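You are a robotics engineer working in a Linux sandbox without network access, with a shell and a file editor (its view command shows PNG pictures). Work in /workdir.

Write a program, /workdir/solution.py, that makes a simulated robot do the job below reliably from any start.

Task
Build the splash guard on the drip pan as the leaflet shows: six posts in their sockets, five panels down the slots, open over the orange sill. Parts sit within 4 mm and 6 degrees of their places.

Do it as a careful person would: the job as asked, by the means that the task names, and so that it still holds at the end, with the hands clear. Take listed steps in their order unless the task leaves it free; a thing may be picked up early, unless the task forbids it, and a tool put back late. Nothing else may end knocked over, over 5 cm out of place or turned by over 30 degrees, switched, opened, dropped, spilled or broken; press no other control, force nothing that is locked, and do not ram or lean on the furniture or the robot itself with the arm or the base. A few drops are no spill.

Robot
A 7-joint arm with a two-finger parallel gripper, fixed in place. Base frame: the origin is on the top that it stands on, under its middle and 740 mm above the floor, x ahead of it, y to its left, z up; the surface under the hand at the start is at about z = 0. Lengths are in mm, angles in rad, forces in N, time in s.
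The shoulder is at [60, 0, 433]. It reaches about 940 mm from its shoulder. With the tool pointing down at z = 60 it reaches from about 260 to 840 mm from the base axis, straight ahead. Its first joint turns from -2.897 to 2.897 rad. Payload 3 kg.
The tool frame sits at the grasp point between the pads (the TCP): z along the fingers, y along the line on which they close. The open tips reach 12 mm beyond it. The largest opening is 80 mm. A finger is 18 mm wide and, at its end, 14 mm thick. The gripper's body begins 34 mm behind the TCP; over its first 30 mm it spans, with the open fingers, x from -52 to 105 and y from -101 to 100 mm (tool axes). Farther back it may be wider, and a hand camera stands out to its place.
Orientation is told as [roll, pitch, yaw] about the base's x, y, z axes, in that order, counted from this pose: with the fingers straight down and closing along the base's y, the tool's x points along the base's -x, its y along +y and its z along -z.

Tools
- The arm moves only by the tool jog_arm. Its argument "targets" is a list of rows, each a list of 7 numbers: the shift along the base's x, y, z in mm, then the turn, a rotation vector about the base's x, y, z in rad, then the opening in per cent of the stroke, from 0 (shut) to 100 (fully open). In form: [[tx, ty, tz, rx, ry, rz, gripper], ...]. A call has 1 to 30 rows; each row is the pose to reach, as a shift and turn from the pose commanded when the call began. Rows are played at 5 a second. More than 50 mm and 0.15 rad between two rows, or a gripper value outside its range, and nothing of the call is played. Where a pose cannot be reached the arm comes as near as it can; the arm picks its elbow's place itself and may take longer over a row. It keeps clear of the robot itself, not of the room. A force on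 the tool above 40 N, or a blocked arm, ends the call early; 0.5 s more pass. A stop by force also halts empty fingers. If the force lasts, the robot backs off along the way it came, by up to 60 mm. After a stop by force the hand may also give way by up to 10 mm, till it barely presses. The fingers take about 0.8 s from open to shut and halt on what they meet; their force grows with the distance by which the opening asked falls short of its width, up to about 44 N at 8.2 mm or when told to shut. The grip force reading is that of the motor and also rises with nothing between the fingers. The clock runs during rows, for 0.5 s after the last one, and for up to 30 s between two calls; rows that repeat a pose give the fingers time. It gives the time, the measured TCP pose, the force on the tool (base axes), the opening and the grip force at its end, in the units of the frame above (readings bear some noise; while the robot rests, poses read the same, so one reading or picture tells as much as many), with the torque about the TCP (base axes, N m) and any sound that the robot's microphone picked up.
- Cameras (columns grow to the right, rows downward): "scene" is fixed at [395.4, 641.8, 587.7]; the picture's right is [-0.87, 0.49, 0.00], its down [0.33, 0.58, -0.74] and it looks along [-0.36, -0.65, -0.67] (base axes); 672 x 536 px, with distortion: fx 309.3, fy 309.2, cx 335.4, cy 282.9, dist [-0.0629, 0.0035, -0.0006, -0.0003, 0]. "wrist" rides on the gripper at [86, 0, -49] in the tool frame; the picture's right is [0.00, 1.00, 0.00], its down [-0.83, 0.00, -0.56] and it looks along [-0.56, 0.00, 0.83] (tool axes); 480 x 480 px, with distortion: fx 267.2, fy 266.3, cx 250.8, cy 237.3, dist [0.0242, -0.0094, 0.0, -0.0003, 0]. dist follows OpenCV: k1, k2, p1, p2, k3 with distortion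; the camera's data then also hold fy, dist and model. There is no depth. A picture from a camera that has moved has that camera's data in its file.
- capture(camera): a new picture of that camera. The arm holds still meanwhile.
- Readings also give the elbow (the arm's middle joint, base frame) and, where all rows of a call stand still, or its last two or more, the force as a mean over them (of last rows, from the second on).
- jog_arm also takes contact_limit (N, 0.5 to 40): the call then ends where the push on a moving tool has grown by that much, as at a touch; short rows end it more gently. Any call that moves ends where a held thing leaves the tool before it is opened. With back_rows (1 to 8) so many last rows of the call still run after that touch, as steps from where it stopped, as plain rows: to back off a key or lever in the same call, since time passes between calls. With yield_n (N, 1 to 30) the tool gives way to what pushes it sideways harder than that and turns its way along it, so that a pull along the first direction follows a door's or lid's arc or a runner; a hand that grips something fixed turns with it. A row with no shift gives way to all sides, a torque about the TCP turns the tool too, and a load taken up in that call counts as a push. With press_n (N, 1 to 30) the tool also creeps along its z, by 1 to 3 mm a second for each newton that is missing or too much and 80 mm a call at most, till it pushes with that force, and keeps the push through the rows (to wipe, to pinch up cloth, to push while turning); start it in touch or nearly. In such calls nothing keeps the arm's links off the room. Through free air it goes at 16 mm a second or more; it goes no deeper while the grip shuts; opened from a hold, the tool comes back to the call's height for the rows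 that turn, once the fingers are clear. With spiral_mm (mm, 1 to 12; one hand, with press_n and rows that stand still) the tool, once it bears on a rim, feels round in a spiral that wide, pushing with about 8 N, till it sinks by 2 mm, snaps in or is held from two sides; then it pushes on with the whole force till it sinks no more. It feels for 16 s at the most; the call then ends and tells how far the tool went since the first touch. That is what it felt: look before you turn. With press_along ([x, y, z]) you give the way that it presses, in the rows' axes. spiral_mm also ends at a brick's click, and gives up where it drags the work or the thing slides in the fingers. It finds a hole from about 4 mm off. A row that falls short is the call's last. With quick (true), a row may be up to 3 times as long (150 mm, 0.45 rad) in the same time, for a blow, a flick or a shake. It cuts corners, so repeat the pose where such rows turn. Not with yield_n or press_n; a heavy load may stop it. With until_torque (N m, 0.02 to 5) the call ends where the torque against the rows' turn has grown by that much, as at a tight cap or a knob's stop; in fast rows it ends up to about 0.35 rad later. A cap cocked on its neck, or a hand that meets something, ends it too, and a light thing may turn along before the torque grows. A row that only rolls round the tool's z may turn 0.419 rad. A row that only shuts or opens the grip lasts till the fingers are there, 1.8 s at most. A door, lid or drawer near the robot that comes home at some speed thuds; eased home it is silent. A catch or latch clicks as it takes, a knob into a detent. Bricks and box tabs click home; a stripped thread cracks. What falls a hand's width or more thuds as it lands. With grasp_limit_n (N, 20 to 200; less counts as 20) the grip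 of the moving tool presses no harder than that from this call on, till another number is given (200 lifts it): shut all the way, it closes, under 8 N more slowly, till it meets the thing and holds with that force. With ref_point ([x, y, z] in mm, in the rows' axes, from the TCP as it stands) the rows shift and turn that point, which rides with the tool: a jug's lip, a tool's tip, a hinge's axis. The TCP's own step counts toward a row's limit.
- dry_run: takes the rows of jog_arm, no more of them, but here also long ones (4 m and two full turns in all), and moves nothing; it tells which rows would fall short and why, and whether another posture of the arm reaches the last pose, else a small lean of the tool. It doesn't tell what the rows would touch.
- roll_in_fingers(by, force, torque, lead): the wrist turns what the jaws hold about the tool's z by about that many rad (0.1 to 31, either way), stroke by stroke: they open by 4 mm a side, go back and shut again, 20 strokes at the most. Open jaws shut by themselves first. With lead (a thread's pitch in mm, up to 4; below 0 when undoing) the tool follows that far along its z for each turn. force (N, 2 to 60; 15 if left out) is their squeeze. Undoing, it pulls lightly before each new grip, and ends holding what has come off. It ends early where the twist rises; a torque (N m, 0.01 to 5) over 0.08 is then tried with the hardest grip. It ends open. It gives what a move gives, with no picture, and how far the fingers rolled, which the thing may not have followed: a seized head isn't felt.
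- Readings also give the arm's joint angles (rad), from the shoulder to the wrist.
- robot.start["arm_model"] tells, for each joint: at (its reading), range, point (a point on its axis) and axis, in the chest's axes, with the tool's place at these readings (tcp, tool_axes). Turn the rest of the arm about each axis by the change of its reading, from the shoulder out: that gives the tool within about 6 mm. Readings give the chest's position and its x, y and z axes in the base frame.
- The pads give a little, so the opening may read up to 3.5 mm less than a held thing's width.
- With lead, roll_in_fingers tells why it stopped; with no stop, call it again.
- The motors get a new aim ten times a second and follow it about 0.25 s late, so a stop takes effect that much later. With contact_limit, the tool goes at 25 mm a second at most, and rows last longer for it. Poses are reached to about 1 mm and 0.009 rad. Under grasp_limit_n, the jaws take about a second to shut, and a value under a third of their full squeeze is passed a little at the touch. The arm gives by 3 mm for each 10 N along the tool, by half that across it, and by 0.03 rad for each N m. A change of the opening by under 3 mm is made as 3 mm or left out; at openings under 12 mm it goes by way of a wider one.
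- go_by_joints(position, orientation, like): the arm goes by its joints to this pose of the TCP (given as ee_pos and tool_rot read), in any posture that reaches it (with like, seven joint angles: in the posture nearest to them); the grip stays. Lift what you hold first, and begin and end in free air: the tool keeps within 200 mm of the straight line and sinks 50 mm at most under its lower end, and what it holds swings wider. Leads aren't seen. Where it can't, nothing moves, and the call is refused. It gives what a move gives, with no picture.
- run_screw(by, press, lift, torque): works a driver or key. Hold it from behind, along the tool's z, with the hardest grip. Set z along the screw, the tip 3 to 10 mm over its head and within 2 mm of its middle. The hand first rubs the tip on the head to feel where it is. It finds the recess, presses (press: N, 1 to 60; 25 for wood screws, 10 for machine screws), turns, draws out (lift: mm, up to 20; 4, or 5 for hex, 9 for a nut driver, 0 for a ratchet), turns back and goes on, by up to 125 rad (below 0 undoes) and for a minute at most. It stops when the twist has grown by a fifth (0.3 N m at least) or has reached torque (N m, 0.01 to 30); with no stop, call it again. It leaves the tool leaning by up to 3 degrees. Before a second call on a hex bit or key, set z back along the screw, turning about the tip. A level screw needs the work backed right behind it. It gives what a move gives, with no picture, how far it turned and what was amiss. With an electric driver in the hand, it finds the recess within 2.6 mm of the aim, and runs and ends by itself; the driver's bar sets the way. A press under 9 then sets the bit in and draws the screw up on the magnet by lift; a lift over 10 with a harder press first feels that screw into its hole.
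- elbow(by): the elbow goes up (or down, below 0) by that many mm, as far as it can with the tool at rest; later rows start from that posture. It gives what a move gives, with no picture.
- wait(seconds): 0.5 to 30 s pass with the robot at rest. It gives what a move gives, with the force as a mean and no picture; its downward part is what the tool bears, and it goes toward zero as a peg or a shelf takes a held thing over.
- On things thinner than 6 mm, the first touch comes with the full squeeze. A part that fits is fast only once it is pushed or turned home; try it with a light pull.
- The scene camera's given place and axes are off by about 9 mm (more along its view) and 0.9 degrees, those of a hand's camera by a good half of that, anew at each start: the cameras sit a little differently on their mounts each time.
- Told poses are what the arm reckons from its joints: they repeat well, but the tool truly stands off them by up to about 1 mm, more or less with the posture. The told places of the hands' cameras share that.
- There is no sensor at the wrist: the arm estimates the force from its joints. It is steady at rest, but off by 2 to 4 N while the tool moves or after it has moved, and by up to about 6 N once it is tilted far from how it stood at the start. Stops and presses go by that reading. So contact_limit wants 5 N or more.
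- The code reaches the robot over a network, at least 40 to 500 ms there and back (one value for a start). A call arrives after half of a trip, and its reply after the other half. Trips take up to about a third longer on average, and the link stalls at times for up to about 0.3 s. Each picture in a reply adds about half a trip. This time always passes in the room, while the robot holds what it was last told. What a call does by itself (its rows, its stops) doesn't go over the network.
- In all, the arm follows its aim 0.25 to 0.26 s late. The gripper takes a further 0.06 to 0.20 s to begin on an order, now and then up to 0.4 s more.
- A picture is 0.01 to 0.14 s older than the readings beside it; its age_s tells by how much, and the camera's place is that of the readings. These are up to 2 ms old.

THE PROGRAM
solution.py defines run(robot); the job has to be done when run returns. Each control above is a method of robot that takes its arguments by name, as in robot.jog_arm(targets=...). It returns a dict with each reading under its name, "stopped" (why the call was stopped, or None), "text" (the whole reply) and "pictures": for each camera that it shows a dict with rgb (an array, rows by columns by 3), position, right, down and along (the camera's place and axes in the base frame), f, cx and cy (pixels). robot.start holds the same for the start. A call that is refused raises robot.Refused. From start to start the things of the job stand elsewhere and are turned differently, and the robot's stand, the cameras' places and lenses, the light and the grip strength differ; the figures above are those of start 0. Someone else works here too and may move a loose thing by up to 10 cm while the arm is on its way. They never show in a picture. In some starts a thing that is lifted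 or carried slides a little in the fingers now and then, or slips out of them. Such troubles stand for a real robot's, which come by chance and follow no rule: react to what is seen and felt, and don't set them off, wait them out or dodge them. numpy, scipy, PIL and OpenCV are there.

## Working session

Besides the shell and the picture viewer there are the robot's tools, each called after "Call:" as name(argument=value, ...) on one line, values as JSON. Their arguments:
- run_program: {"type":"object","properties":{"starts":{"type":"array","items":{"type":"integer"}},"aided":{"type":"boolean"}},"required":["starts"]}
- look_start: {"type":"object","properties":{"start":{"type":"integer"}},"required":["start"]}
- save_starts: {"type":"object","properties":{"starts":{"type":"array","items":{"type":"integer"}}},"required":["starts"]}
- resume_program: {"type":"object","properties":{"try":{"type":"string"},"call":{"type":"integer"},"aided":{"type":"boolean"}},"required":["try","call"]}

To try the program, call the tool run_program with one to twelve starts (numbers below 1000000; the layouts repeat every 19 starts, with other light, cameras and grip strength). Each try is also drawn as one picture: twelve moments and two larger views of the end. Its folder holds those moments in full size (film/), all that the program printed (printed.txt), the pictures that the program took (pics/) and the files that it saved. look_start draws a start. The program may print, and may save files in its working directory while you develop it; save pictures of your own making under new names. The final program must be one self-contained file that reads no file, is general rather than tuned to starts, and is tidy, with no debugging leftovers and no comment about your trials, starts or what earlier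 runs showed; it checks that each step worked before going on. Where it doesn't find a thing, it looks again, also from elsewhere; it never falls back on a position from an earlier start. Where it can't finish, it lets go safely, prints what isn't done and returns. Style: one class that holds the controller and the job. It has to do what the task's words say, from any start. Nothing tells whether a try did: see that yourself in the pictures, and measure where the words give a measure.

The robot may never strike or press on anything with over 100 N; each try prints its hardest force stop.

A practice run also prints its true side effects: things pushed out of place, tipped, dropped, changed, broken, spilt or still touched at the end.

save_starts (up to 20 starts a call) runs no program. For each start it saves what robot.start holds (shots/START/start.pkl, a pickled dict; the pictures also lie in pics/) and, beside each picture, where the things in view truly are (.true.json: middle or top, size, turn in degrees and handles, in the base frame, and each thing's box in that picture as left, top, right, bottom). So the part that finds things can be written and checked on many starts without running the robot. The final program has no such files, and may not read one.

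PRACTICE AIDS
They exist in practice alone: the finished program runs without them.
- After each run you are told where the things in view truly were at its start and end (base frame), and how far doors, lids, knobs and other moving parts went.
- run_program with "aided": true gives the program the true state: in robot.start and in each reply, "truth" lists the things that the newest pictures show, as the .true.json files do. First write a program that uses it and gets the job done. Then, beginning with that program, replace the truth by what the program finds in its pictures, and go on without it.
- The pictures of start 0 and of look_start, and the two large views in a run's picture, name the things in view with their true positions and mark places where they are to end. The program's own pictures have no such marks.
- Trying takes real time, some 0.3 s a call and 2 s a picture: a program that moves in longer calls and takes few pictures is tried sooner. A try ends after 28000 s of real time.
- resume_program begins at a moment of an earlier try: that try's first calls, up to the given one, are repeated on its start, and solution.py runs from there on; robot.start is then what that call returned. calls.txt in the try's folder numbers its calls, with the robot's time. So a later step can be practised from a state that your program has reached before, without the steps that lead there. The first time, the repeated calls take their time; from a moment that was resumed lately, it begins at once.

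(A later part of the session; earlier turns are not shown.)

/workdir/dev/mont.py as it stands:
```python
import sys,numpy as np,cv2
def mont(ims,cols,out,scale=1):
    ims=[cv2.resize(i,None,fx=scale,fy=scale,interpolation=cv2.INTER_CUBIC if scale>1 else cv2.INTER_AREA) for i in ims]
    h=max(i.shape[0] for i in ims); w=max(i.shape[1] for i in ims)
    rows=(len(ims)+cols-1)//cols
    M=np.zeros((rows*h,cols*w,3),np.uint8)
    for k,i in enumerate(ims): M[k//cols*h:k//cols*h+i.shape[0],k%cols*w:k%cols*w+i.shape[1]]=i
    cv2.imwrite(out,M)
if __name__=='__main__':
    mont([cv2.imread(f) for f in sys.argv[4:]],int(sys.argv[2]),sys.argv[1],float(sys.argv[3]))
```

```bash
cd /workdir && cat src/30_motion.py
```

```text
# ---------------------------------------------------------------- the controller and the job

class Setback(Exception):
    """A step did not work; the job may look again and retry it."""


class GuardBuilder:
    """Drives the arm and builds the guard."""

    CLEAR_Z = 128.0     # nothing on the board stands higher

    def __init__(self, robot):
        self.robot = robot
        self.chain = arm_chain(robot.start)
        self.note(robot.start)
        self.aim = self.tool
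        self.opening = min(self.width, STROKE)
        self.mount_error = np.zeros(6)
        self.board = None
        self.pan = None
        self.calibrated = False
        self.posts, self.panels = post_kind(), panel_kind()
        self.held = None
        self.random = np.random.default_rng(0)

    # ------------------------------------------------------------ moving

    def note(self, reply):
        self.tool = pose(reply["ee_pos"], Rotation.from_euler("xyz", reply["tool_rot"]).as_matrix() @ DOWNWARD)
        self.joints = np.array(reply["joint angles"], float)
        self.force = np.array(reply["wrist_force"], float)
        self.width = reply["gripper_width"]
        self.stopped = reply["stopped"]

    def rows_to(self, targets, step):
        """Poses that lead from the present aim through the targets in straight lines."""
        poses, start = [], self.aim
        for target in targets:
            shift, spin = target[:3, 3] - start[:3, 3], turn_vector(target[:3, :3] @ start[:3, :3].T)
            count = max(1, math.ceil(max(np.linalg.norm(shift) / step, np.linalg.norm(spin) / 0.12)))
            poses += [pose(start[:3, 3] + share * shift, turn(share * spin) @ start[:3, :3])
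                      for share in np.arange(1, count + 1) / count]
            start = target
        return poses

    def as_rows(self, poses):
        return [np.r_[frame[:3, 3] - self.aim[:3, 3], turn_vector(frame[:3, :3] @ self.aim[:3, :3].T),
                      100 * self.opening / STROKE].tolist() for frame in poses]

    def jog(self, *targets, step=35.0, **options):
        """Straight moves; tells whether they ran to their end."""
        poses = self.rows_to(targets, step)
        for first in range(0, len(poses), 30):
            batch = poses[first:first + 30]
            self.note(self.robot.jog_arm(targets=self.as_rows(batch), **options))
            distance, angle = gap(self.tool, batch[-1])
            if self.stopped or distance > 4 or angle > 0.04:
                self.aim = self.tool
                return False
            self.aim = batch[-1]
        return True

    def glide(self, *targets, **options):
        """Straight moves through free air."""
        if not self.jog(*targets, targets[-1], targets[-1], **options):
            raise Setback(self.stopped or "the hand falls short of its aim")

    def can_jog(self, *targets):
        return not self.robot.dry_run(targets=self.as_rows(targets)).get("would fall short")

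    def set_opening(self, opening):
        self.opening = opening
        self.note(self.robot.jog_arm(targets=self.as_rows([self.aim] * 2)))

    def arm_clearance(self, places, axes):
        """Distance of the arm from the wall and the shelf over the bench."""
        centres, radii = arm_spheres(places, axes)
        if self.board is None:
            depth = np.linalg.norm((centres - self.chain.points[0])[..., :2], axis=-1) - 270
        else:
            depth = apply(inverse(self.board), centres)[..., 1]
        shelf = np.hypot(np.maximum(SHELF_Y - depth, 0), np.maximum(SHELF_Z - centres[..., 2], 0))
        return (np.minimum.reduce([shelf, WALL_Y - depth, centres[..., 2] - self.CLEAR_Z]) - radii).min(1)

    def column_clearance(self, tools):
        """How far the hand keeps from the distance that the robot demands from its own column."""
        points = np.array([(0, 60, -70, 1), (0, -60, -70, 1), (0, 0, -70, 1), (86, 0, -49, 1)], float)
        radius = np.linalg.norm((tools @ points.T)[:, :2] - self.chain.points[0, :2, None], axis=1)
        return (radius - (141, 141, 141, 120)).min(1)

    def rate_paths(self, paths):
        """For straight paths that end in free air: the cost of the best posture for each, and its joints there."""
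        paths = np.array(paths)
        seeds = np.array([np.vstack([seed_joints(self.chain, path[0]), self.joints]) for path in paths])
        joints, cost = seeds.reshape(-1, 7), 0.0
        for k in range(paths.shape[1]):
            previous = joints
            joints, miss = solve_joints(self.chain, np.repeat(paths[:, k], seeds.shape[1], 0), joints, 5 if k else 22)
            tools, places, axes = forward(self.chain, joints)
            room = self.arm_clearance(places, axes)
            margin = np.minimum(joints - self.chain.low, self.chain.high - joints).min(1)
            here = (np.maximum(60 - room, 0) / 20) ** 2 + (np.maximum(0.3 - margin, 0) / 0.12) ** 2
            here += (np.maximum(1.0 - joints[:, 3], 0) / 0.2) ** 2
            here += (np.maximum(620 - places[:, 3, 2], 0) / 150) ** 2 + np.abs(joints[:, 4]) / 2
            here += (np.maximum(12 - self.column_clearance(tools), 0) / 8) ** 2
            if k:
                here += (np.abs(joints - previous).max(1) / 0.35) ** 2
            bad = (miss > 1.5) | (room < 15) | (margin < 0.03) | (self.column_clearance(tools) < 0)
            cost = np.maximum(cost, np.where(bad, np.inf, here))
        cost = (cost + 0.35 * np.abs(joints - self.joints).max(1) + 0.1 * np.abs(joints - self.joints).sum(1))
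        cost = cost.reshape(len(paths), -1)
        best = cost.argmin(1)
        return cost.min(1), joints.reshape(len(paths), -1, 7)[np.arange(len(paths)), best]

    def swing_faults(self, starts, ends):
        """For moves by the joints: by how many mm each comes too near to something (0 if it is clear)."""
        shares = np.linspace(0, 1, 15)[:, None, None]
        tools, places, axes = forward(self.chain, (starts + shares * (ends - starts)).reshape(-1, 7))
        hull = np.vstack([[(x, y, z) for x in (-32, 32) for y in (-102, 102) for z in (-34, -110)],
                          [(105, 0, -34), (0, 54, 12), (0, -54, 12)]]
                         + ([apply(self.held.frame, self.held.kind.lowest)] if self.held else []))
        points = np.einsum("nij,kj->nki", tools[:, :3, :3], hull) + tools[:, None, :3, 3]
        rooms = [self.arm_clearance(places, axes) - 15, self.column_clearance(tools), points[..., 2].min(1) - self.CLEAR_Z]
        if self.board is not None:
            local = apply(inverse(self.board), points)
            beside = np.maximum(np.abs(local[..., 0]) - LEAFLET[-1, 0], local[..., 2] - LEAFLET[-1, 2])
            ahead = 0.88 * (np.interp(local[..., 2], LEAFLET[[0, -1], 2], LEAFLET[[0, -1], 1]) - local[..., 1])
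            rooms.append(np.maximum(beside, ahead).min(1) - 15)
        rooms = np.stack(rooms).reshape(len(rooms), len(shares), -1)
        places = tools[:, :3, 3].reshape(len(shares), -1, 3)
        sag = np.minimum(places[0, :, 2], places[-1, :, 2]) - places[..., 2].min(0) - 35
        stray = np.linalg.norm(places - places[0] - shares * (places[-1] - places[0]), axis=2).max(0) - 160
        allowed = np.minimum(np.minimum(rooms[:, 0], rooms[:, -1]), 0)
        faults = np.maximum.reduce([(allowed - rooms.min(1)).max(0) - 2, sag, stray, np.zeros_like(sag)])
        return faults, rooms[:, -1].min(0)

    def route(self, start, end, depth=2):
        """Postures that lead clear of everything from one posture to another, or None."""
        if self.swing_faults(start[None], end[None])[0][0] == 0:
            return [end]
        if depth == 0:
            return None
        spread = np.linspace(0.05, 0.6, 300)[:, None] * (1, 0.7, 1, 0.7, 1, 0.7, 0.5)
        vias = start + self.random.uniform(0.3, 0.7, (300, 1)) * (end - start) + spread * self.random.normal(size=(300, 7))
        vias = np.clip(vias, self.chain.low + 0.1, self.chain.high - 0.1)
        first, room = self.swing_faults(np.tile(start, (300, 1)), vias)
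        second, _ = self.swing_faults(vias, np.tile(end, (300, 1)))
        length = np.linalg.norm(vias - start, axis=1) + np.linalg.norm(vias - end, axis=1)
        cost = np.where(room > 10, length + first + second + 5 * (first + second > 0), np.inf)
        for k in np.argsort(cost)[:3]:
            if np.isfinite(cost[k]):
                legs = [self.route(start, vias[k], depth - 1), self.route(vias[k], end, depth - 1)]
                if None not in legs:
                    return legs[0] + legs[1]
        return None

    def travel(self, target, joints):
        """Goes through free air to the target, in the posture given."""
        postures = self.route(self.joints, joints)
        if postures is None:
            raise Setback("no clear way for the arm")
        frames = list(forward(self.chain, np.array(postures))[0][:-1]) + [target]
        for frame, posture in zip(frames, postures):
            angles = Rotation.from_matrix(frame[:3, :3] @ DOWNWARD).as_euler("xyz")
            try:
                self.note(self.robot.go_by_joints(position=frame[:3, 3].tolist(), orientation=angles.tolist(),
                                                  like=posture.tolist()))
            except self.robot.Refused as refusal:
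                raise Setback(f"the arm refuses the way: {refusal}") from None
            self.aim = self.tool if self.stopped else frame
            if self.stopped:
                raise Setback(self.stopped)

    def travel_to_best(self, paths, extra=0.0):
        """Goes to the free end of the cheapest path and tells which one that is."""
        cost, joints = self.rate_paths(paths)
        cost = cost + extra
        for k in np.argsort(cost)[:4]:
            if not np.isfinite(cost[k]):
                break
            try:
                self.travel(paths[k][-1], joints[k])
                if len(paths[k]) == 1 or self.can_jog(*paths[k][-2::-1]):
                    return k
            except Setback:
                if self.stopped:
                    raise
        raise Setback("no posture of the arm gets there")

    def seat(self, kind, number):
        return self.pan @ kind.seats[number]

    def obstacles(self, without=None):
        """Points on everything that the hand has to keep clear of."""
        return np.vstack([apply(self.board, LEAFLET)]
                         + [apply(frame, kind.points) for kind in (self.posts, self.panels)
                            for frame in kind.stock + [self.seat(kind, number) for number in kind.placed] if frame is not without])

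    def crowding(self, tools, without=None):
        """A cost for how near the hand's body comes to things in each of these poses."""
        points = self.obstacles(without)
        room = np.array([box_distance(apply(inverse(tool), points), HAND_BOXES) for tool in tools])
        return np.where(room < 3, np.inf, (np.maximum(18 - room, 0) / 8) ** 2)

    def lift_path(self, kind, tool):
        """Poses from a grip in the stock up into free air, leading away from the robot's column where that is near."""
        offset = (tool[:3, 3] - self.chain.points[0]) * (1, 1, 0)
        away = offset * max(300 / np.linalg.norm(offset) - 1, 0)
        free = shifted(tool, UP * 30)
        return [tool, free] + [shifted(free, share * (away + UP * 98)) for share in (0.4, 0.7, 1.0)]

    def seat_path(self, kind, seat, held):
        """Poses from the seat up: to just over its mouth, to where the camera sees it, into free air; and a cost.

        Where the hand has no room at the seat itself, the path begins as much higher as the part may drop.
        """
        tool = seat @ inverse(held)
        costs = self.crowding([shifted(tool, UP * drop) for drop in kind.drops]) + np.sqrt(kind.drops)
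        outward = seat[:3, 1] * np.sign(seat[:3, 1] @ (seat[:3, 3] - self.chain.points[0]))
        aside = kind.step_aside * outward - kind.step_back * tool[:3, 2] * (1, 1, 0)
        return [shifted(tool, UP * kind.drops[costs.argmin()]), shifted(tool, UP * (kind.entry + 7)),
                shifted(tool, aside + UP * kind.hover), shifted(tool, aside + UP * 118)], costs.min()

    # ------------------------------------------------------------ looking

    def look(self, camera="wrist"):
        picture = self.robot.capture(camera=camera)["pictures"][camera]
        return make_view(picture, self.mount_error if camera == "wrist" else np.zeros(6), self.tool)

    def look_from(self, eye, yaws, tilt=0.0):
        """A picture with the hand camera at eye(yaw), for whichever of the yaws suits the arm best."""
        tools = [hand_pose((0, 0, 0), yaw, tilt) for yaw in yaws]
        tools = [shifted(tool, eye(yaw) - tool[:3, :3] @ CAMERA_AT) for tool, yaw in zip(tools, yaws)]
        self.travel_to_best([[tool] for tool in tools], 0.0 if self.board is None else self.crowding(tools))
        return self.look()

    def look_down_on(self, point, height, lead):
        """A picture of the point from that much higher and that much short of it."""
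        return self.look_from(lambda yaw: point + height * UP - lead * heading(yaw), np.arange(12) * np.pi / 6)

    def sweep(self):
        """Pictures of the bench from high postures that are clear of the shelf in any direction."""
        for bearing in (-0.3, 0.4, -1.0, 1.1):
            yield self.look_from(lambda yaw: self.chain.points[0] * (1, 1, 0) + 270 * heading(yaw) + 380 * UP, [bearing])

    def find_kit(self):
        """Rough frames of the pan and the board."""
        pictures = self.robot.start["pictures"]
        views = [make_view(pictures[camera], self.mount_error) for camera in ("scene", "wrist")]
        more = self.sweep()
        while True:
            pans = [search_pan(view, (450, -50), 500, 10) for view in views]
            pans = [pan for pan in pans if pan is not None]
            holder, share = search_holder(views, (450, -50), 550)
            if pans and share > 0.55:
                self.pan = pans[-1]
                return self.place_board(holder)
            views.append(next(more, None))
            if views[-1] is None:
                raise Setback("the kit is not to be seen")

    def place_board(self, holder):
        if (self.pan[:3, 3] - holder[:3, 3]) @ holder[:3, 0] < 0:
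            holder = holder @ upright((0, 0, 0), np.pi)
        self.board = holder @ pose(-HOLDER_AT)

    def calibrate(self):
        """Finds how the hand camera sits on its mount, by rolling the wrist over the pan and stepping aside."""
        middle = self.pan[:3, 3] * (1, 1, 0)
        bearing = math.atan2(*(middle - self.chain.points[0])[1::-1])
        self.travel_to_best([[hand_pose(middle + 250 * UP, bearing + turned)] for turned in (-0.8, -0.4, 0.0)])
        views = [self.look()]
        for roll in np.linspace(self.joints[6], self.joints[6] - 3.6, 4)[1:]:
            joints = np.r_[self.joints[:6], max(roll, self.chain.low[6] + 0.1)]
            self.travel(forward(self.chain, joints[None])[0][0], joints)
            views.append(self.look())
        steps = [shifted(self.aim, 110 * heading(angle) - 30 * UP) for angle in np.arange(8) * np.pi / 4]
        self.travel_to_best([[step] for step in steps], self.crowding(steps))
        views.append(self.look())
        pans = [search_pan(view, middle, 320, 8) for view in views]
        pans = [pan for pan in pans if pan is not None]
        fitted = fit_mount(views, pans[-1] if pans else self.pan)
        if fitted is None:
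            raise Setback("the views of the pan do not agree")
        self.mount_error, pan = fitted
        self.pan = upright(np.r_[pan[:2, 3], RIM_Z], yaw_of(pan))
        self.calibrated = True
```

```bash
cd /workdir && cat src/40_job.py dev/footer.py dev/build.sh dev/ld.py dev/off.py
```

```text
    def sight_corners(self, view, half):
        """Where the view shows the pan's corners, each by its empty socket or by the top of its post."""
        corners = {}
        for number, socket in enumerate(SOCKETS):
            if number in self.posts.placed:
                frame = locate_post(view, self.seat(self.posts, number), half)
            else:
                frame = locate_disc(view, self.pan @ socket, half)
            if frame is not None:
                corners[number] = np.r_[frame[:2, 3], RIM_Z]
        return corners

    def track_pan(self, view, seat):
        """Brings the pan's frame up to date, trusting most the corners next to the seat."""
        corners = self.sight_corners(view, 5)
        places = apply(self.pan, SOCKET_PLACES)
        distances = np.linalg.norm((places - seat[:3, 3])[:, :2], axis=1)
        if not any(distances[number] < SOCKET_CIRCLE * 0.6 for number in corners):
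            raise Setback("the pan is not where it was")
        weights = [math.exp(-distance / 50) if number in corners else 1e-4 for number, distance in enumerate(distances)]
        self.pan = align(SOCKET_PLACES, np.array([corners.get(number, place) for number, place in enumerate(places)]), weights)

    def view_pan(self):
        """Finds the pan anew and returns a picture of all of it."""
        for _ in range(3):
            view = self.look_down_on(self.pan[:3, 3], 340, 110)
            pan = search_pan(view, self.pan[:3, 3], 300, 6, with_posts=True)
            if pan is None:
                pan = search_pan(self.look("scene"), self.pan[:3, 3], 300, 10)
                self.pan = self.pan if pan is None else pan
                continue
            moved_by, self.pan = gap(pan, self.pan)[0], pan
            if moved_by < 40:
                return view
        raise Setback("the pan is not to be seen")

    def survey_holder(self):
        centre = apply(self.board, HOLDER_AT + UP * HOLDER_TOP_Z)
        view = self.look_down_on(centre, 220, 90)
        tops = [fit_post_top(view, top) for top, _ in spot_post_tops(view, centre, 150, 10)]
        sockets = apply(self.pan, SOCKET_PLACES)
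        tops = [top for top, share in tops if share > 0.5 and np.linalg.norm((sockets - top[:3, 3])[:, :2], axis=1).min() > 25]
        if len(tops) == len(HOLDER_GRID):
            seen, holes = np.array([top[:3, 3] * (1, 1, 0) for top in tops]), np.c_[HOLDER_GRID, np.zeros(6)] + HOLDER_AT
            holes_seen = apply(self.board, holes)
            holes_seen += seen.mean(0) - holes_seen.mean(0)
            self.board = align(holes[np.linalg.norm(holes_seen - seen[:, None], axis=2).argmin(1)], seen)
        return sorted(tops, key=self.reach_to)

    def survey_rack(self):
        rack = self.board @ pose(RACK_AT + UP * RACK_TOP_Z)
        view = self.look_from(lambda yaw: rack[:3, 3] + 230 * UP - 110 * heading(yaw),
                              yaw_of(rack) + np.array([-1, 1]) * np.pi / 2)
        tops = [fit_panel_top(view, top) for top, mark in spot_panel_tops(view, rack, 40, 140, 7) if mark > 0.5]
        return sorted((top for top, share in tops if share > 0.5), key=self.reach_to, reverse=True)

    def reach_to(self, frame):
        return np.linalg.norm((frame[:3, 3] - self.chain.points[0])[:2])

    # ------------------------------------------------------------ handling a part

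    def fetch(self, kind, seat):
        """Takes a part from the stock, with a grip that also suits the seat."""
        if not kind.stock:
            kind.stock = self.survey_holder() if kind is self.posts else self.survey_rack()
        if not kind.stock:
            raise Setback(f"no {kind.name} is left in the stock")
        part = kind.stock[0]
        paths, costs = zip(*(self.seat_path(kind, seat, inverse(grasp)) for grasp in kind.grasps))
        seating = (self.rate_paths(paths)[0] + costs).reshape(-1, len(kind.turns)).min(1).repeat(len(kind.turns))
        paths = [self.lift_path(kind, part @ grasp) for grasp in kind.grasps]
        choice = self.travel_to_best(paths, seating + kind.grasp_costs + self.crowding([path[0] for path in paths], part))
        self.opening = kind.opening
        self.glide(paths[choice][2 if kind is self.posts else -1])
        part = kind.locate(self.look(), part, 8)
        if part is None:
            raise Setback(f"the {kind.name} is not where it was")
        path = self.lift_path(kind, part @ kind.grasps[choice])
        self.glide(path[1])
        self.glide(path[0], step=5, contact_limit=12)
        grip = inverse(self.tool) @ part
        self.set_opening(0)
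        del kind.stock[0]
        self.held = Record(kind=kind, frame=grip, home=part)
        self.check_grip()
        self.glide(path[1], path[-1])
        self.sight_held(self.look())

    def check_grip(self):
        if abs(self.width - self.held.kind.thickness) > 2:
            raise Setback(f"the {self.held.kind.name} is not in the fingers")

    def sight_held(self, view):
        """Finds how the part sits in the fingers now."""
        self.check_grip()
        frame, share = self.held.kind.fit_held(view, self.held.frame)
        if share > 0.5:
            self.held.frame = frame

    def lower(self, goal):
        """Lowers the held part along the upright to the goal and tells how far short of it it stays."""
        for _ in range(3):
            before = self.tool[2, 3]
            self.jog(shifted(self.aim, UP * (goal[2, 3] - self.aim[2, 3])), step=4, contact_limit=8)
            self.check_grip()
            if self.tool[2, 3] < goal[2, 3] + 5 or self.tool[2, 3] > before - 1.5:
                break
        return self.tool[2, 3] - goal[2, 3]

    def install(self, kind, number):
        """Puts the held part into its seat."""
        plans = [self.seat_path(kind, self.seat(kind, number) @ turned, self.held.frame) for turned in kind.turns]
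        choice = self.travel_to_best(*zip(*plans))
        self.glide(plans[choice][0][2])
        view = self.look()
        self.sight_held(view)
        self.track_pan(view, self.seat(kind, number))
        seat = self.seat(kind, number) @ kind.turns[choice]
        (bottom, mouth, hover, _), _ = self.seat_path(kind, seat, self.held.frame)
        self.glide(shifted(mouth, UP * 8), mouth)
        drop = bottom[2, 3] - (seat @ inverse(self.held.frame))[2, 3]
        goal = bottom if drop > 1 else shifted(bottom, -2.5 * UP)
        short = self.lower(goal)
        if self.tool[2, 3] > mouth[2, 3] - 7 - 6:
            self.glide(shifted(self.aim, UP * 10), hover)
            raise Setback(f"the {kind.name} does not enter its seat")
        self.set_opening(kind.opening - 4)
        self.held = None
        kind.placed.add(number)
        self.glide(shifted(self.aim, UP * max(30, mouth[2, 3] - self.aim[2, 3])), hover)
        view = self.look()
        self.track_pan(view, seat)
        kind.locate(view, self.seat(kind, number), 10)

    def regain_footing(self):
        """After a setback: gets the hand into free air and forgets what may have changed."""
        if self.held and abs(self.width - self.held.kind.thickness) > 2:
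            self.held = None
        if not self.held:
            self.set_opening(max(self.width, 30))
        self.jog(shifted(self.aim, UP * max(0, 200 - self.aim[2, 3])))
        self.posts.stock, self.panels.stock = [], []
        if self.calibrated:
            self.look("scene")
            self.view_pan()

    def work(self):
        if not self.calibrated:
            self.find_kit()
            self.calibrate()
        for kind in (self.posts, self.panels):
            numbers = [number for number in range(len(kind.seats)) if number not in kind.placed]
            for number in sorted(numbers, key=lambda number: -(inverse(self.board) @ self.seat(kind, number))[1, 3]):
                if not self.held:
                    self.fetch(kind, self.seat(kind, number))
                self.install(kind, number)
        self.view_pan()

    def build(self):
        for attempt in range(5):
            try:
                if attempt:
                    self.regain_footing()
                return self.work()
            except Setback as setback:
                print("Setback:", setback)


def run(robot):
    GuardBuilder(robot).build()


import pickle as _pk, time as _tm, traceback as _tb
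class _Spy:
    def __init__(s, robot):
        s._r = robot; s.start = robot.start; s.Refused = robot.Refused; s._log = [('start', {}, dict(robot.start))]; s._n = 0; s._notes = []
    def __getattr__(s, name):
        def f(**kw):
            try: r = getattr(s._r, name)(**kw)
            except s.Refused as e:
                print(f'REFUSED {name} {e}'); raise
            s._n += 1; s._log.append((name, kw, dict(r)))
            if 'ee_pos' in r:
                x = ''
                if name == 'go_by_joints': x = f" dq={np.abs(np.array(kw['like'])-r['joint angles']).max():.2f}"
                odd = [l for l in r['text'].split('\n') if any(w in l for w in ('leant', 'sound', 'heard', 'short', 'slid', 'left'))]
                print(f"  #{s._n} {name[:3]} t={r['time']} p={r['ee_pos']} F={r['wrist_force']} w={r['gripper_width']} q={np.round(r['joint angles'],2).tolist()}{x} {(r['stopped'] or '')[:60]}")
                if odd: print('ODD', s._n, odd)
            else:
                print(f"  #{s._n} {name} {r['text'] if name!='capture' else kw}")
                if r.get('would fall short'): print('DRY', s._n, r['text'][:150])
            return r
        return f
def _trace(spy):
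    G = GuardBuilder
    def wrap(owner, name, say):
        get, put = (globals().get, globals().__setitem__) if owner is None else (lambda n: getattr(owner, n, None), lambda n, v: setattr(owner, n, v))
        old = get(name)
        if old is None: return
        def new(*a, **k):
            before = {x: getattr(a[0], x) for x in ('pan', 'board')} if owner else None
            r = old(*a, **k)
            try:
                t = say(r, before, *a, **k)
                if t: print(f'{name}@{spy._n}', t)
            except Exception: print(_tb.format_exc())
            return r
        put(name, new)
    r1 = lambda x: np.round(np.asarray(x, float), 1).tolist()
    def rel(a, b):
        d = inverse(a) @ b; return f'{r1(d[:3,3])} {r1(np.degrees(turn_vector(d[:3,:3])))}'
    def held(r, _, view, h):
        spy._notes.append(('held', spy._n, h, r[0])); low = np.array([0, 0, -90.])
        return f'top {r1(r[0][:3,3]-h[:3,3])} low {r1(apply(r[0],low)-apply(h,low))} share {r[1]:.2f} tilt {np.degrees(np.arctan2(h[0,2],-h[2,2])):.0f} x {h[0,3]:.0f}'
    def loc(r, _, view, frame, half): return 'NONE' if r is None and half > 5 else rel(frame, r) if half > 5 else None
    wrap(None, 'fit_held_post', held); wrap(None, 'fit_held_panel', held)
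    wrap(None, 'locate_post', loc); wrap(None, 'locate_panel', loc)
    wrap(G, 'calibrate', lambda r, b, s: print('mount', s.mount_error.round(4).tolist(), s.pan[:3,3].round(2), np.degrees(yaw_of(s.pan))))
    wrap(G, 'sight_corners', lambda r, b, s, *a: ' '.join(f'{k}:{r1((p-apply(s.pan,SOCKET_PLACES[k]))[:2])}' for k, p in r.items()) or 'none')
    wrap(G, 'view_pan', lambda r, b, s, *a: rel(b['pan'], s.pan))
    for n in ('survey_holder', 'survey_rack'): wrap(G, n, lambda r, b, s, *a: str([r1((inverse(s.board) @ f)[:2,3]) for f in r]))
    wrap(G, 'lower', lambda r, b, s, *a: f'short {r:.1f} F {r1(s.force)} {"stop" if s.stopped else "free"}')
    wrap(G, 'press_home', lambda r, b, s, *a: str(r))
    def done(r, b, s, kind, number):
        spy._notes.append(('installed', spy._n, kind.name, number, s.pan)); return f'== {kind.name} {number} r={s.reach_to(s.seat(kind, number)):.0f}'
    wrap(G, 'install', done)
_run = run
def run(robot):
    np.set_printoptions(suppress=True, precision=3, linewidth=200)
    spy = _Spy(robot); _trace(spy); t = _tm.process_time()
    try: _run(spy)
    except Exception: print(_tb.format_exc())
    finally: _pk.dump(spy._log, open('log.pkl', 'wb')); _pk.dump(spy._notes, open('notes.pkl', 'wb'))
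    print('cpu', round(_tm.process_time() - t)); print(' ' * 3000)
cd /workdir; cat src/[123]* ${1:-src/4*} dev/footer.py > solution.py; python3 -c "import ast;ast.parse(open('solution.py').read())"
import pickle,sys,glob
sys.path.insert(0,'/workdir/dev')
from mont import mont
exec(''.join(open(f).read() for f in sorted(glob.glob('/workdir/src/[12]*.py'))))
np.set_printoptions(suppress=True,precision=2,linewidth=200)
def tool_of(r): return pose(r["ee_pos"], Rotation.from_euler("xyz", r["tool_rot"]).as_matrix() @ DOWNWARD)
def rundir(run,start=None): return glob.glob(f'/workdir/runs/{int(run):03d}_start{"*" if start is None else start}')[0]
def load(run,start=None): return pickle.load(open(rundir(run,start)+'/log.pkl','rb'))
def mount_of(run,start=None):
    l=[l for l in open(rundir(run,start)+'/printed.txt') if l.startswith('mount')][0]
    return np.array(eval(l[l.index('['):l.index(']')+1]))
def shots(L):
    out={}; last=L[0][2]
    for n,(name,kw,r) in enumerate(L):
        if 'ee_pos' in r: last=r
        if name=='capture': out[n]=(r['pictures'][kw['camera']],tool_of(last),last['gripper_width'],r.get('truth'))
    return out
def bgr(pic,g=1.3): return np.clip(pic['rgb'][:,:,::-1].astype(float)*g,0,255).astype(np.uint8).copy()
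"""offline planner harness"""
import pickle,sys,glob,json,os
os.environ['OMP_NUM_THREADS']='1'; os.environ['OPENBLAS_NUM_THREADS']='1'
exec(''.join(open(f).read() for f in sorted(glob.glob('/workdir/src/[1234]*.py'))))
np.set_printoptions(suppress=True,precision=2,linewidth=200)
def truth(s):
    T={}
    cur=None
    for l in open('/workdir/truth.txt'):
        if l.startswith('=='): cur=int(l.split()[1]); continue
        if cur!=s: continue
        name=l[:l.index('[')].strip(); p=eval(l[l.index('['):l.index(']')+1]); yaw=float(l.split(']')[-1].split()[0])
        T.setdefault(name,[]).append((np.array(p),np.radians(yaw)))
    return T
def builder(s):
    st=pickle.load(open(f'/workdir/shots/{s}/start.pkl','rb'))
    b=GuardBuilder(Record(start=st)); T=truth(s)
    p,y=T.get('rd kit board',[(np.array([433,-315,0.]),np.pi) if s==4 else (np.array([529,83,0.]),np.radians(-135))])[0]; b.board=upright(p*(1,1,0),y)
    p,yp=T['nal drip pan'][0]; b.pan=upright(np.r_[p[:2],34],yp+np.radians(300))
    posts=[b.board@upright((x,yy,111),np.radians(25*(3*j+i))) for j,yy in enumerate((-50,40)) for i,x in enumerate((-370,-305,-240))]
    panels=[b.board@pose((300,yy,88)) for yy in range(-100,93,48)]
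    return b,posts,panels
```

```bash
cd /workdir; ls; cat /tmp/h4.py; ls runs/009_start14; grep -v -e '^\s*$' runs/009_start14/printed.txt | tail -60 | cut -c1-260
```

```text
dev
pics
runs
shots
solution.py
src
start0
truth.txt
exec(open('/workdir/dev/off.py').read())
from multiprocessing import Pool
def f(s):
    b,posts,panels=builder(s); out=f'{s:2d}:'
    b.posts.stock=sorted(posts,key=b.reach_to); b.panels.stock=sorted(panels,key=b.reach_to,reverse=True)
    for kind in (b.posts,b.panels):
      for number in sorted(range(len(kind.seats)), key=lambda number: -(inverse(b.board) @ b.seat(kind, number))[1, 3]):
        part=kind.stock[0]; seat=b.seat(kind,number); n=len(kind.turns)
        sp, costs = zip(*(b.seat_path(kind, seat, inverse(grasp)) for grasp in kind.grasps))
        c1=b.rate_paths(sp)[0]+costs; seating=c1.reshape(-1,n).min(1).repeat(n)
        paths=[b.lift_path(kind,part@g) for g in kind.grasps]
        c2,q=b.rate_paths(paths); c2=c2+b.crowding([p[0] for p in paths],part)
        tot=seating+c2+kind.grasp_costs; i=tot.argmin(); g=kind.grasps[i//n*n]
        j=i//n*n+c1[i//n*n:i//n*n+n].argmin(); drop=sp[j][0][2,3]-(seat@kind.grasps[j])[2,3]
        out+=f' {g[0,3]:.0f}/{np.degrees(np.arcsin(g[2,0])):.0f}'+(f'v{drop:.0f}' if drop>1 else '')+f'({c2[i]:.0f},{seating[i]:.0f},n{np.isfinite(tot).sum()})'
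        del kind.stock[0]; kind.placed.add(number)
      out+='\n   '
    return out.rstrip()+'\n'
with Pool(2) as p: print(''.join(p.map(f,range(19))))
calls.txt
film
film.png
log.pkl
notes.pkl
pics
printed.txt
solution.py
sight_corners@116 3:[-0.6, -0.6] 4:[-0.3, -0.8]
  #117 jog t=207.2 p=[304.7, 182.3, 127.5] F=[2.2, 1.4, -0.7] w=23.8 q=[0.74, 0.25, -0.06, 2.74, -0.31, 0.52, -0.16] 
  #118 jog t=209.9 p=[304.9, 183.5, 104.9] F=[1.6, -1.2, -0.3] w=23.8 q=[0.74, 0.34, -0.06, 2.72, -0.34, 0.46, -0.14] stopped in row 7: the force on the tool changed by as much a
lower@118 short 3.5 F [1.6, -1.2, -0.3] stop
  #119 jog t=211.5 p=[304.9, 183.5, 104.8] F=[1.6, -0.6, -0.4] w=39.8 q=[0.74, 0.34, -0.06, 2.72, -0.34, 0.46, -0.14] 
  #120 jog t=213.2 p=[310.2, 192.0, 165.4] F=[2.1, -0.2, -1.2] w=39.8 q=[0.72, 0.13, -0.02, 2.74, -0.25, 0.65, -0.22] 
  #121 capture {'camera': 'wrist'}
sight_corners@121 3:[-0.2, 0.0] 4:[0.2, 0.5]
locate_post@121 [0.0, -0.0, 0.0] [-0.0, 0.0, -0.4]
install@121 == post 4 r=305
  #122 go_ t=216.9 p=[382.8, -52.5, 275.2] F=[1.2, -0.2, -0.1] w=39.8 q=[0.39, -0.41, -0.55, 2.89, -0.66, 0.74, -1.37] dq=0.02 
  #123 go_ t=219.6 p=[259.1, -213.1, 268.8] F=[0.0, -0.6, 1.2] w=39.8 q=[0.03, -0.82, -1.09, 2.98, -0.97, 0.91, -2.52] dq=0.02 
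  #124 capture {'camera': 'wrist'}
survey_rack@124 [[300.5, 92.8], [301.2, 44.8], [301.3, -3.1], [301.3, -50.9], [301.3, -98.8]]
  #125 go_ t=225.7 p=[-104.6, -323.8, 502.9] F=[3.0, -1.9, -0.7] w=39.8 q=[-2.13, -0.82, 0.6, 2.94, -1.49, 1.09, -1.61] dq=0.06 
  #126 go_ t=228.3 p=[50.0, -320.3, 198.2] F=[-0.1, 1.5, 1.1] w=39.8 q=[-2.25, 0.05, 0.93, 2.82, -1.25, 0.88, -1.16] dq=0.19 
  #127 go_ t=230.6 p=[310.8, -265.1, 207.0] F=[-0.1, 1.2, 0.9] w=39.8 q=[-2.53, 0.7, 1.49, 2.73, -1.19, 0.78, -0.78] dq=0.03 
  #128 dry_run every row is in reach
  #129 jog t=232.9 p=[310.5, -265.0, 206.8] F=[-0.1, 1.2, 0.9] w=25.7 q=[-2.53, 0.7, 1.49, 2.73, -1.2, 0.77, -0.78] 
  #130 capture {'camera': 'wrist'}
locate_panel@130 [1.2, -0.0, 0.0] [-0.0, -0.0, 0.3]
  #131 jog t=235.6 p=[309.4, -265.7, 108.7] F=[-0.4, 0.1, 1.6] w=25.7 q=[-2.16, 0.82, 1.01, 2.61, -1.55, 0.66, -0.57] 
  #132 jog t=238.2 p=[309.9, -265.4, 78.9] F=[0.5, -0.1, 1.4] w=25.7 q=[-2.08, 0.89, 0.91, 2.56, -1.65, 0.66, -0.51] 
  #133 jog t=239.8 p=[309.9, -265.5, 78.8] F=[0.6, -0.2, 1.4] w=3.1 q=[-2.08, 0.89, 0.91, 2.56, -1.66, 0.66, -0.51] 
  #134 jog t=241.9 p=[309.4, -265.1, 206.7] F=[-0.4, -1.9, 0.0] w=3.1 q=[-2.54, 0.67, 1.49, 2.74, -1.17, 0.74, -0.81] 
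  #135 capture {'camera': 'wrist'}
fit_held_panel@135 top [0.0, 0.0, 0.0] low [0.0, 0.0, 0.0] share 1.00 tilt -0 x 0
REFUSED go_by_joints it found no way there; nothing moved
Setback: no posture of the arm gets there
  #136 jog t=244.9 p=[309.4, -265.2, 206.8] F=[-0.4, -1.9, 0.0] w=3.1 q=[-2.54, 0.67, 1.49, 2.74, -1.17, 0.74, -0.81] 
  #137 capture {'camera': 'scene'}
  #138 go_ t=247.9 p=[313.6, 15.8, 217.6] F=[1.3, -2.4, -0.4] w=3.1 q=[-2.02, 0.61, 1.86, 2.93, -0.82, 0.94, -1.43] dq=0.05 
  #139 go_ t=249.9 p=[308.1, -56.5, 207.7] F=[1.8, -0.7, 0.3] w=3.1 q=[-1.64, 0.09, 1.6, 2.77, -0.51, 1.07, -2.08] dq=0.11 
REFUSED go_by_joints it found no way there; nothing moved
REFUSED go_by_joints it found no way there; nothing moved
REFUSED go_by_joints it found no way there; nothing moved
REFUSED go_by_joints it found no way there; nothing moved
Setback: no posture of the arm gets there
  #140 jog t=253.0 p=[307.9, -56.5, 207.5] F=[1.7, -0.7, 0.3] w=3.1 q=[-1.64, 0.09, 1.6, 2.77, -0.51, 1.07, -2.08] 
  #141 capture {'camera': 'scene'}
REFUSED go_by_joints it found no way there; nothing moved
REFUSED go_by_joints it found no way there; nothing moved
REFUSED go_by_joints it found no way there; nothing moved
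REFUSED go_by_joints it found no way there; nothing moved
Setback: no posture of the arm gets there
  #142 jog t=256.9 p=[307.9, -56.5, 207.5] F=[1.7, -0.7, 0.3] w=3.1 q=[-1.64, 0.09, 1.6, 2.77, -0.51, 1.07, -2.08] 
  #143 capture {'camera': 'scene'}
REFUSED go_by_joints it found no way there; nothing moved
REFUSED go_by_joints it found no way there; nothing moved
REFUSED go_by_joints it found no way there; nothing moved
REFUSED go_by_joints it found no way there; nothing moved
Setback: no posture of the arm gets there
  #144 jog t=260.7 p=[307.8, -56.4, 207.4] F=[1.9, -1.4, 0.5] w=3.1 q=[-1.65, 0.1, 1.61, 2.77, -0.52, 1.07, -2.08] 
  #145 capture {'camera': 'scene'}
REFUSED go_by_joints it found no way there; nothing moved
REFUSED go_by_joints it found no way there; nothing moved
REFUSED go_by_joints it found no way there; nothing moved
REFUSED go_by_joints it found no way there; nothing moved
Setback: no posture of the arm gets there
cpu 15
```

```bash
cd /workdir && grep -v -e '^\s*$' runs/009_start2/printed.txt | tail -60 | cut -c1-260; tail -30 runs/009_start2/calls.txt | cut -c1-300
```

```text
fit_held_post@84 top [0.2, 0.1, 0.1] low [0.3, -0.2, 0.1] share 0.80 tilt 0 x 1
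sight_corners@84 2:[0.9, -1.5] 3:[-0.1, -0.7]
  #85 jog t=129.1 p=[426.7, 62.7, 127.8] F=[-0.2, -0.2, 1.3] w=23.9 q=[0.16, 0.3, 0.0, 2.76, -0.04, 0.09, 0.18] 
  #86 jog t=131.5 p=[427.1, 62.7, 104.8] F=[1.6, -0.4, 1.6] w=23.9 q=[0.17, 0.39, -0.0, 2.73, -0.04, 0.03, 0.18] stopped in row 7: the force on the tool changed by as much a
lower@86 short 3.5 F [1.6, -0.4, 1.6] stop
  #87 jog t=132.9 p=[427.1, 62.7, 104.8] F=[1.6, -0.4, 1.1] w=39.9 q=[0.17, 0.39, -0.0, 2.74, -0.04, 0.03, 0.18] 
  #88 jog t=134.5 p=[426.8, 62.0, 165.8] F=[-0.6, -1.6, -0.9] w=39.9 q=[0.15, 0.15, 0.01, 2.79, -0.03, 0.21, 0.16] 
  #89 capture {'camera': 'wrist'}
sight_corners@89 2:[0.7, -1.2] 3:[0.3, -0.1]
locate_post@89 [0.0, 0.1, 0.0] [-0.0, -0.0, 0.3]
install@89 == post 3 r=372
  #90 go_ t=138.3 p=[613.2, 236.0, 226.7] F=[-1.6, 0.5, -1.5] w=39.9 q=[0.53, 0.59, 0.06, 1.81, -0.79, 1.18, -0.76] dq=0.01 
  #91 dry_run every row is in reach
  #92 jog t=140.2 p=[613.5, 236.4, 168.1] F=[0.0, -0.2, 0.2] w=43.9 q=[0.54, 0.7, 0.04, 1.78, -0.82, 1.11, -0.7] 
  #93 capture {'camera': 'wrist'}
locate_post@93 [2.3, -1.7, 0.0] [0.0, -0.0, -0.4]
  #94 jog t=142.2 p=[613.8, 238.6, 129.0] F=[-1.8, 0.5, 0.5] w=43.9 q=[0.54, 0.79, 0.04, 1.74, -0.83, 1.08, -0.66] 
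  #95 jog t=144.6 p=[613.9, 238.4, 99.0] F=[-1.0, 0.4, 0.5] w=43.9 q=[0.55, 0.86, 0.03, 1.7, -0.84, 1.05, -0.64] 
  #96 jog t=146.1 p=[613.9, 238.4, 98.9] F=[-1.1, 0.6, 0.5] w=23.8 q=[0.55, 0.86, 0.03, 1.7, -0.84, 1.05, -0.64] 
  #97 jog t=148.1 p=[614.6, 238.7, 227.3] F=[-1.1, 0.4, 0.2] w=23.8 q=[0.53, 0.6, 0.06, 1.8, -0.78, 1.18, -0.76] 
  #98 capture {'camera': 'wrist'}
fit_held_post@98 top [2.4, 1.1, -1.3] low [2.3, 0.6, -1.4] share 0.93 tilt 42 x 8
  #99 go_ t=151.7 p=[382.8, 440.8, 310.1] F=[-0.3, 1.2, -0.2] w=23.8 q=[-0.04, 0.55, 1.18, 2.02, -0.82, 1.28, -0.32] dq=0.02 
  #100 go_ t=154.2 p=[169.5, 389.2, 415.3] F=[0.8, 0.9, -1.0] w=23.8 q=[-0.55, 0.62, 2.12, 2.37, -0.74, 1.51, 0.04] dq=0.02 
REFUSED go_by_joints it found no way there; nothing moved
Setback: no posture of the arm gets there
  #101 jog t=155.4 p=[169.6, 389.4, 415.2] F=[0.8, 0.9, -0.9] w=23.8 q=[-0.55, 0.62, 2.12, 2.37, -0.74, 1.51, 0.04] 
  #102 capture {'camera': 'scene'}
  #103 go_ t=158.8 p=[252.1, 201.6, 256.2] F=[0.5, 0.0, 0.2] w=23.8 q=[-0.74, 0.01, 1.6, 2.58, -0.08, 1.31, 0.67] dq=0.01 
  #104 go_ t=161.9 p=[372.9, -34.4, 323.3] F=[-0.7, 0.9, -1.6] w=23.8 q=[-0.92, -0.84, 0.91, 2.88, 0.77, 1.01, 1.42] dq=0.01 
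  #105 capture {'camera': 'wrist'}
view_pan@105 [0.4, -0.2, 0.0] [0.0, 0.0, 0.2]
  #106 go_ t=165.1 p=[236.8, -133.2, 231.0] F=[1.7, 0.3, 1.0] w=23.8 q=[-1.81, -0.49, 1.28, 2.84, 0.5, 1.19, 1.05] dq=0.01 
REFUSED go_by_joints it found no way there; nothing moved
Setback: no posture of the arm gets there
  #107 jog t=166.3 p=[236.8, -133.1, 231.0] F=[1.7, 0.2, 0.9] w=23.8 q=[-1.81, -0.49, 1.28, 2.84, 0.5, 1.19, 1.05] 
  #108 capture {'camera': 'scene'}
  #109 go_ t=168.9 p=[381.3, -43.5, 323.2] F=[0.9, -2.3, -0.2] w=23.8 q=[-1.22, -1.14, 1.15, 2.81, 1.05, 1.3, 1.7] dq=0.04 
  #110 capture {'camera': 'wrist'}
view_pan@110 [0.2, -0.1, 0.0] [0.0, 0.0, -0.1]
  #111 go_ t=172.3 p=[196.3, -62.5, 214.0] F=[2.0, -1.0, 1.5] w=23.8 q=[-1.83, -0.1, 1.3, 2.88, 0.22, 1.25, 1.31] dq=0.09 
REFUSED go_by_joints it found no way there; nothing moved
Setback: no posture of the arm gets there
  #112 jog t=173.6 p=[196.3, -62.4, 214.1] F=[2.0, -1.1, 1.6] w=23.8 q=[-1.83, -0.1, 1.3, 2.88, 0.22, 1.25, 1.31] 
  #113 capture {'camera': 'scene'}
  #114 go_ t=176.7 p=[381.3, -43.4, 323.4] F=[-0.4, -0.8, -1.7] w=23.8 q=[-1.23, -1.14, 1.15, 2.81, 1.04, 1.3, 1.71] dq=0.03 
  #115 capture {'camera': 'wrist'}
view_pan@115 [0.0, -0.2, 0.0] [0.0, 0.0, -0.1]
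  #116 go_ t=179.7 p=[195.1, -71.7, 230.9] F=[1.3, 0.8, 1.4] w=23.7 q=[-1.78, -0.33, 1.3, 2.87, 0.36, 1.35, 1.48] dq=0.03 
REFUSED go_by_joints it found no way there; nothing moved
Setback: no posture of the arm gets there
  #117 jog t=180.9 p=[195.2, -71.7, 230.7] F=[1.9, 0.7, 1.6] w=23.7 q=[-1.79, -0.32, 1.31, 2.87, 0.36, 1.35, 1.48] 
  #118 capture {'camera': 'scene'}
  #119 go_ t=183.6 p=[381.0, -43.7, 323.1] F=[-0.7, -0.2, -0.4] w=23.7 q=[-1.18, -1.06, 1.12, 2.82, 0.99, 1.22, 1.74] dq=0.00 
  #120 capture {'camera': 'wrist'}
view_pan@120 [-0.1, 0.0, 0.0] [0.0, 0.0, -0.1]
  #121 go_ t=186.5 p=[232.8, -59.6, 204.9] F=[2.2, -1.8, 0.7] w=23.7 q=[-1.55, -0.34, 1.2, 2.94, 0.56, 1.11, 1.44] dq=0.05 
REFUSED go_by_joints it found no way there; nothing moved
Setback: no posture of the arm gets there
cpu 12
92 140.2 s jog_arm
93 140.4 s capture
94 142.2 s jog_arm
95 144.6 s jog_arm
96 146.1 s jog_arm
97 148.1 s jog_arm
98 148.3 s capture
99 151.7 s go_by_joints
100 154.2 s go_by_joints
101 155.4 s jog_arm
102 155.7 s capture
103 158.8 s go_by_joints
104 161.9 s go_by_joints
105 162.2 s capture
106 165.1 s go_by_joints
107 166.3 s jog_arm
108 166.6 s capture
109 168.9 s go_by_joints
110 169.2 s capture
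111 172.3 s go_by_joints
112 173.6 s jog_arm
113 173.8 s capture
114 176.7 s go_by_joints
115 177.0 s capture
116 179.7 s go_by_joints
117 180.9 s jog_arm
118 181.2 s capture
119 183.6 s go_by_joints
120 183.9 s capture
121 186.5 s go_by_joints
```

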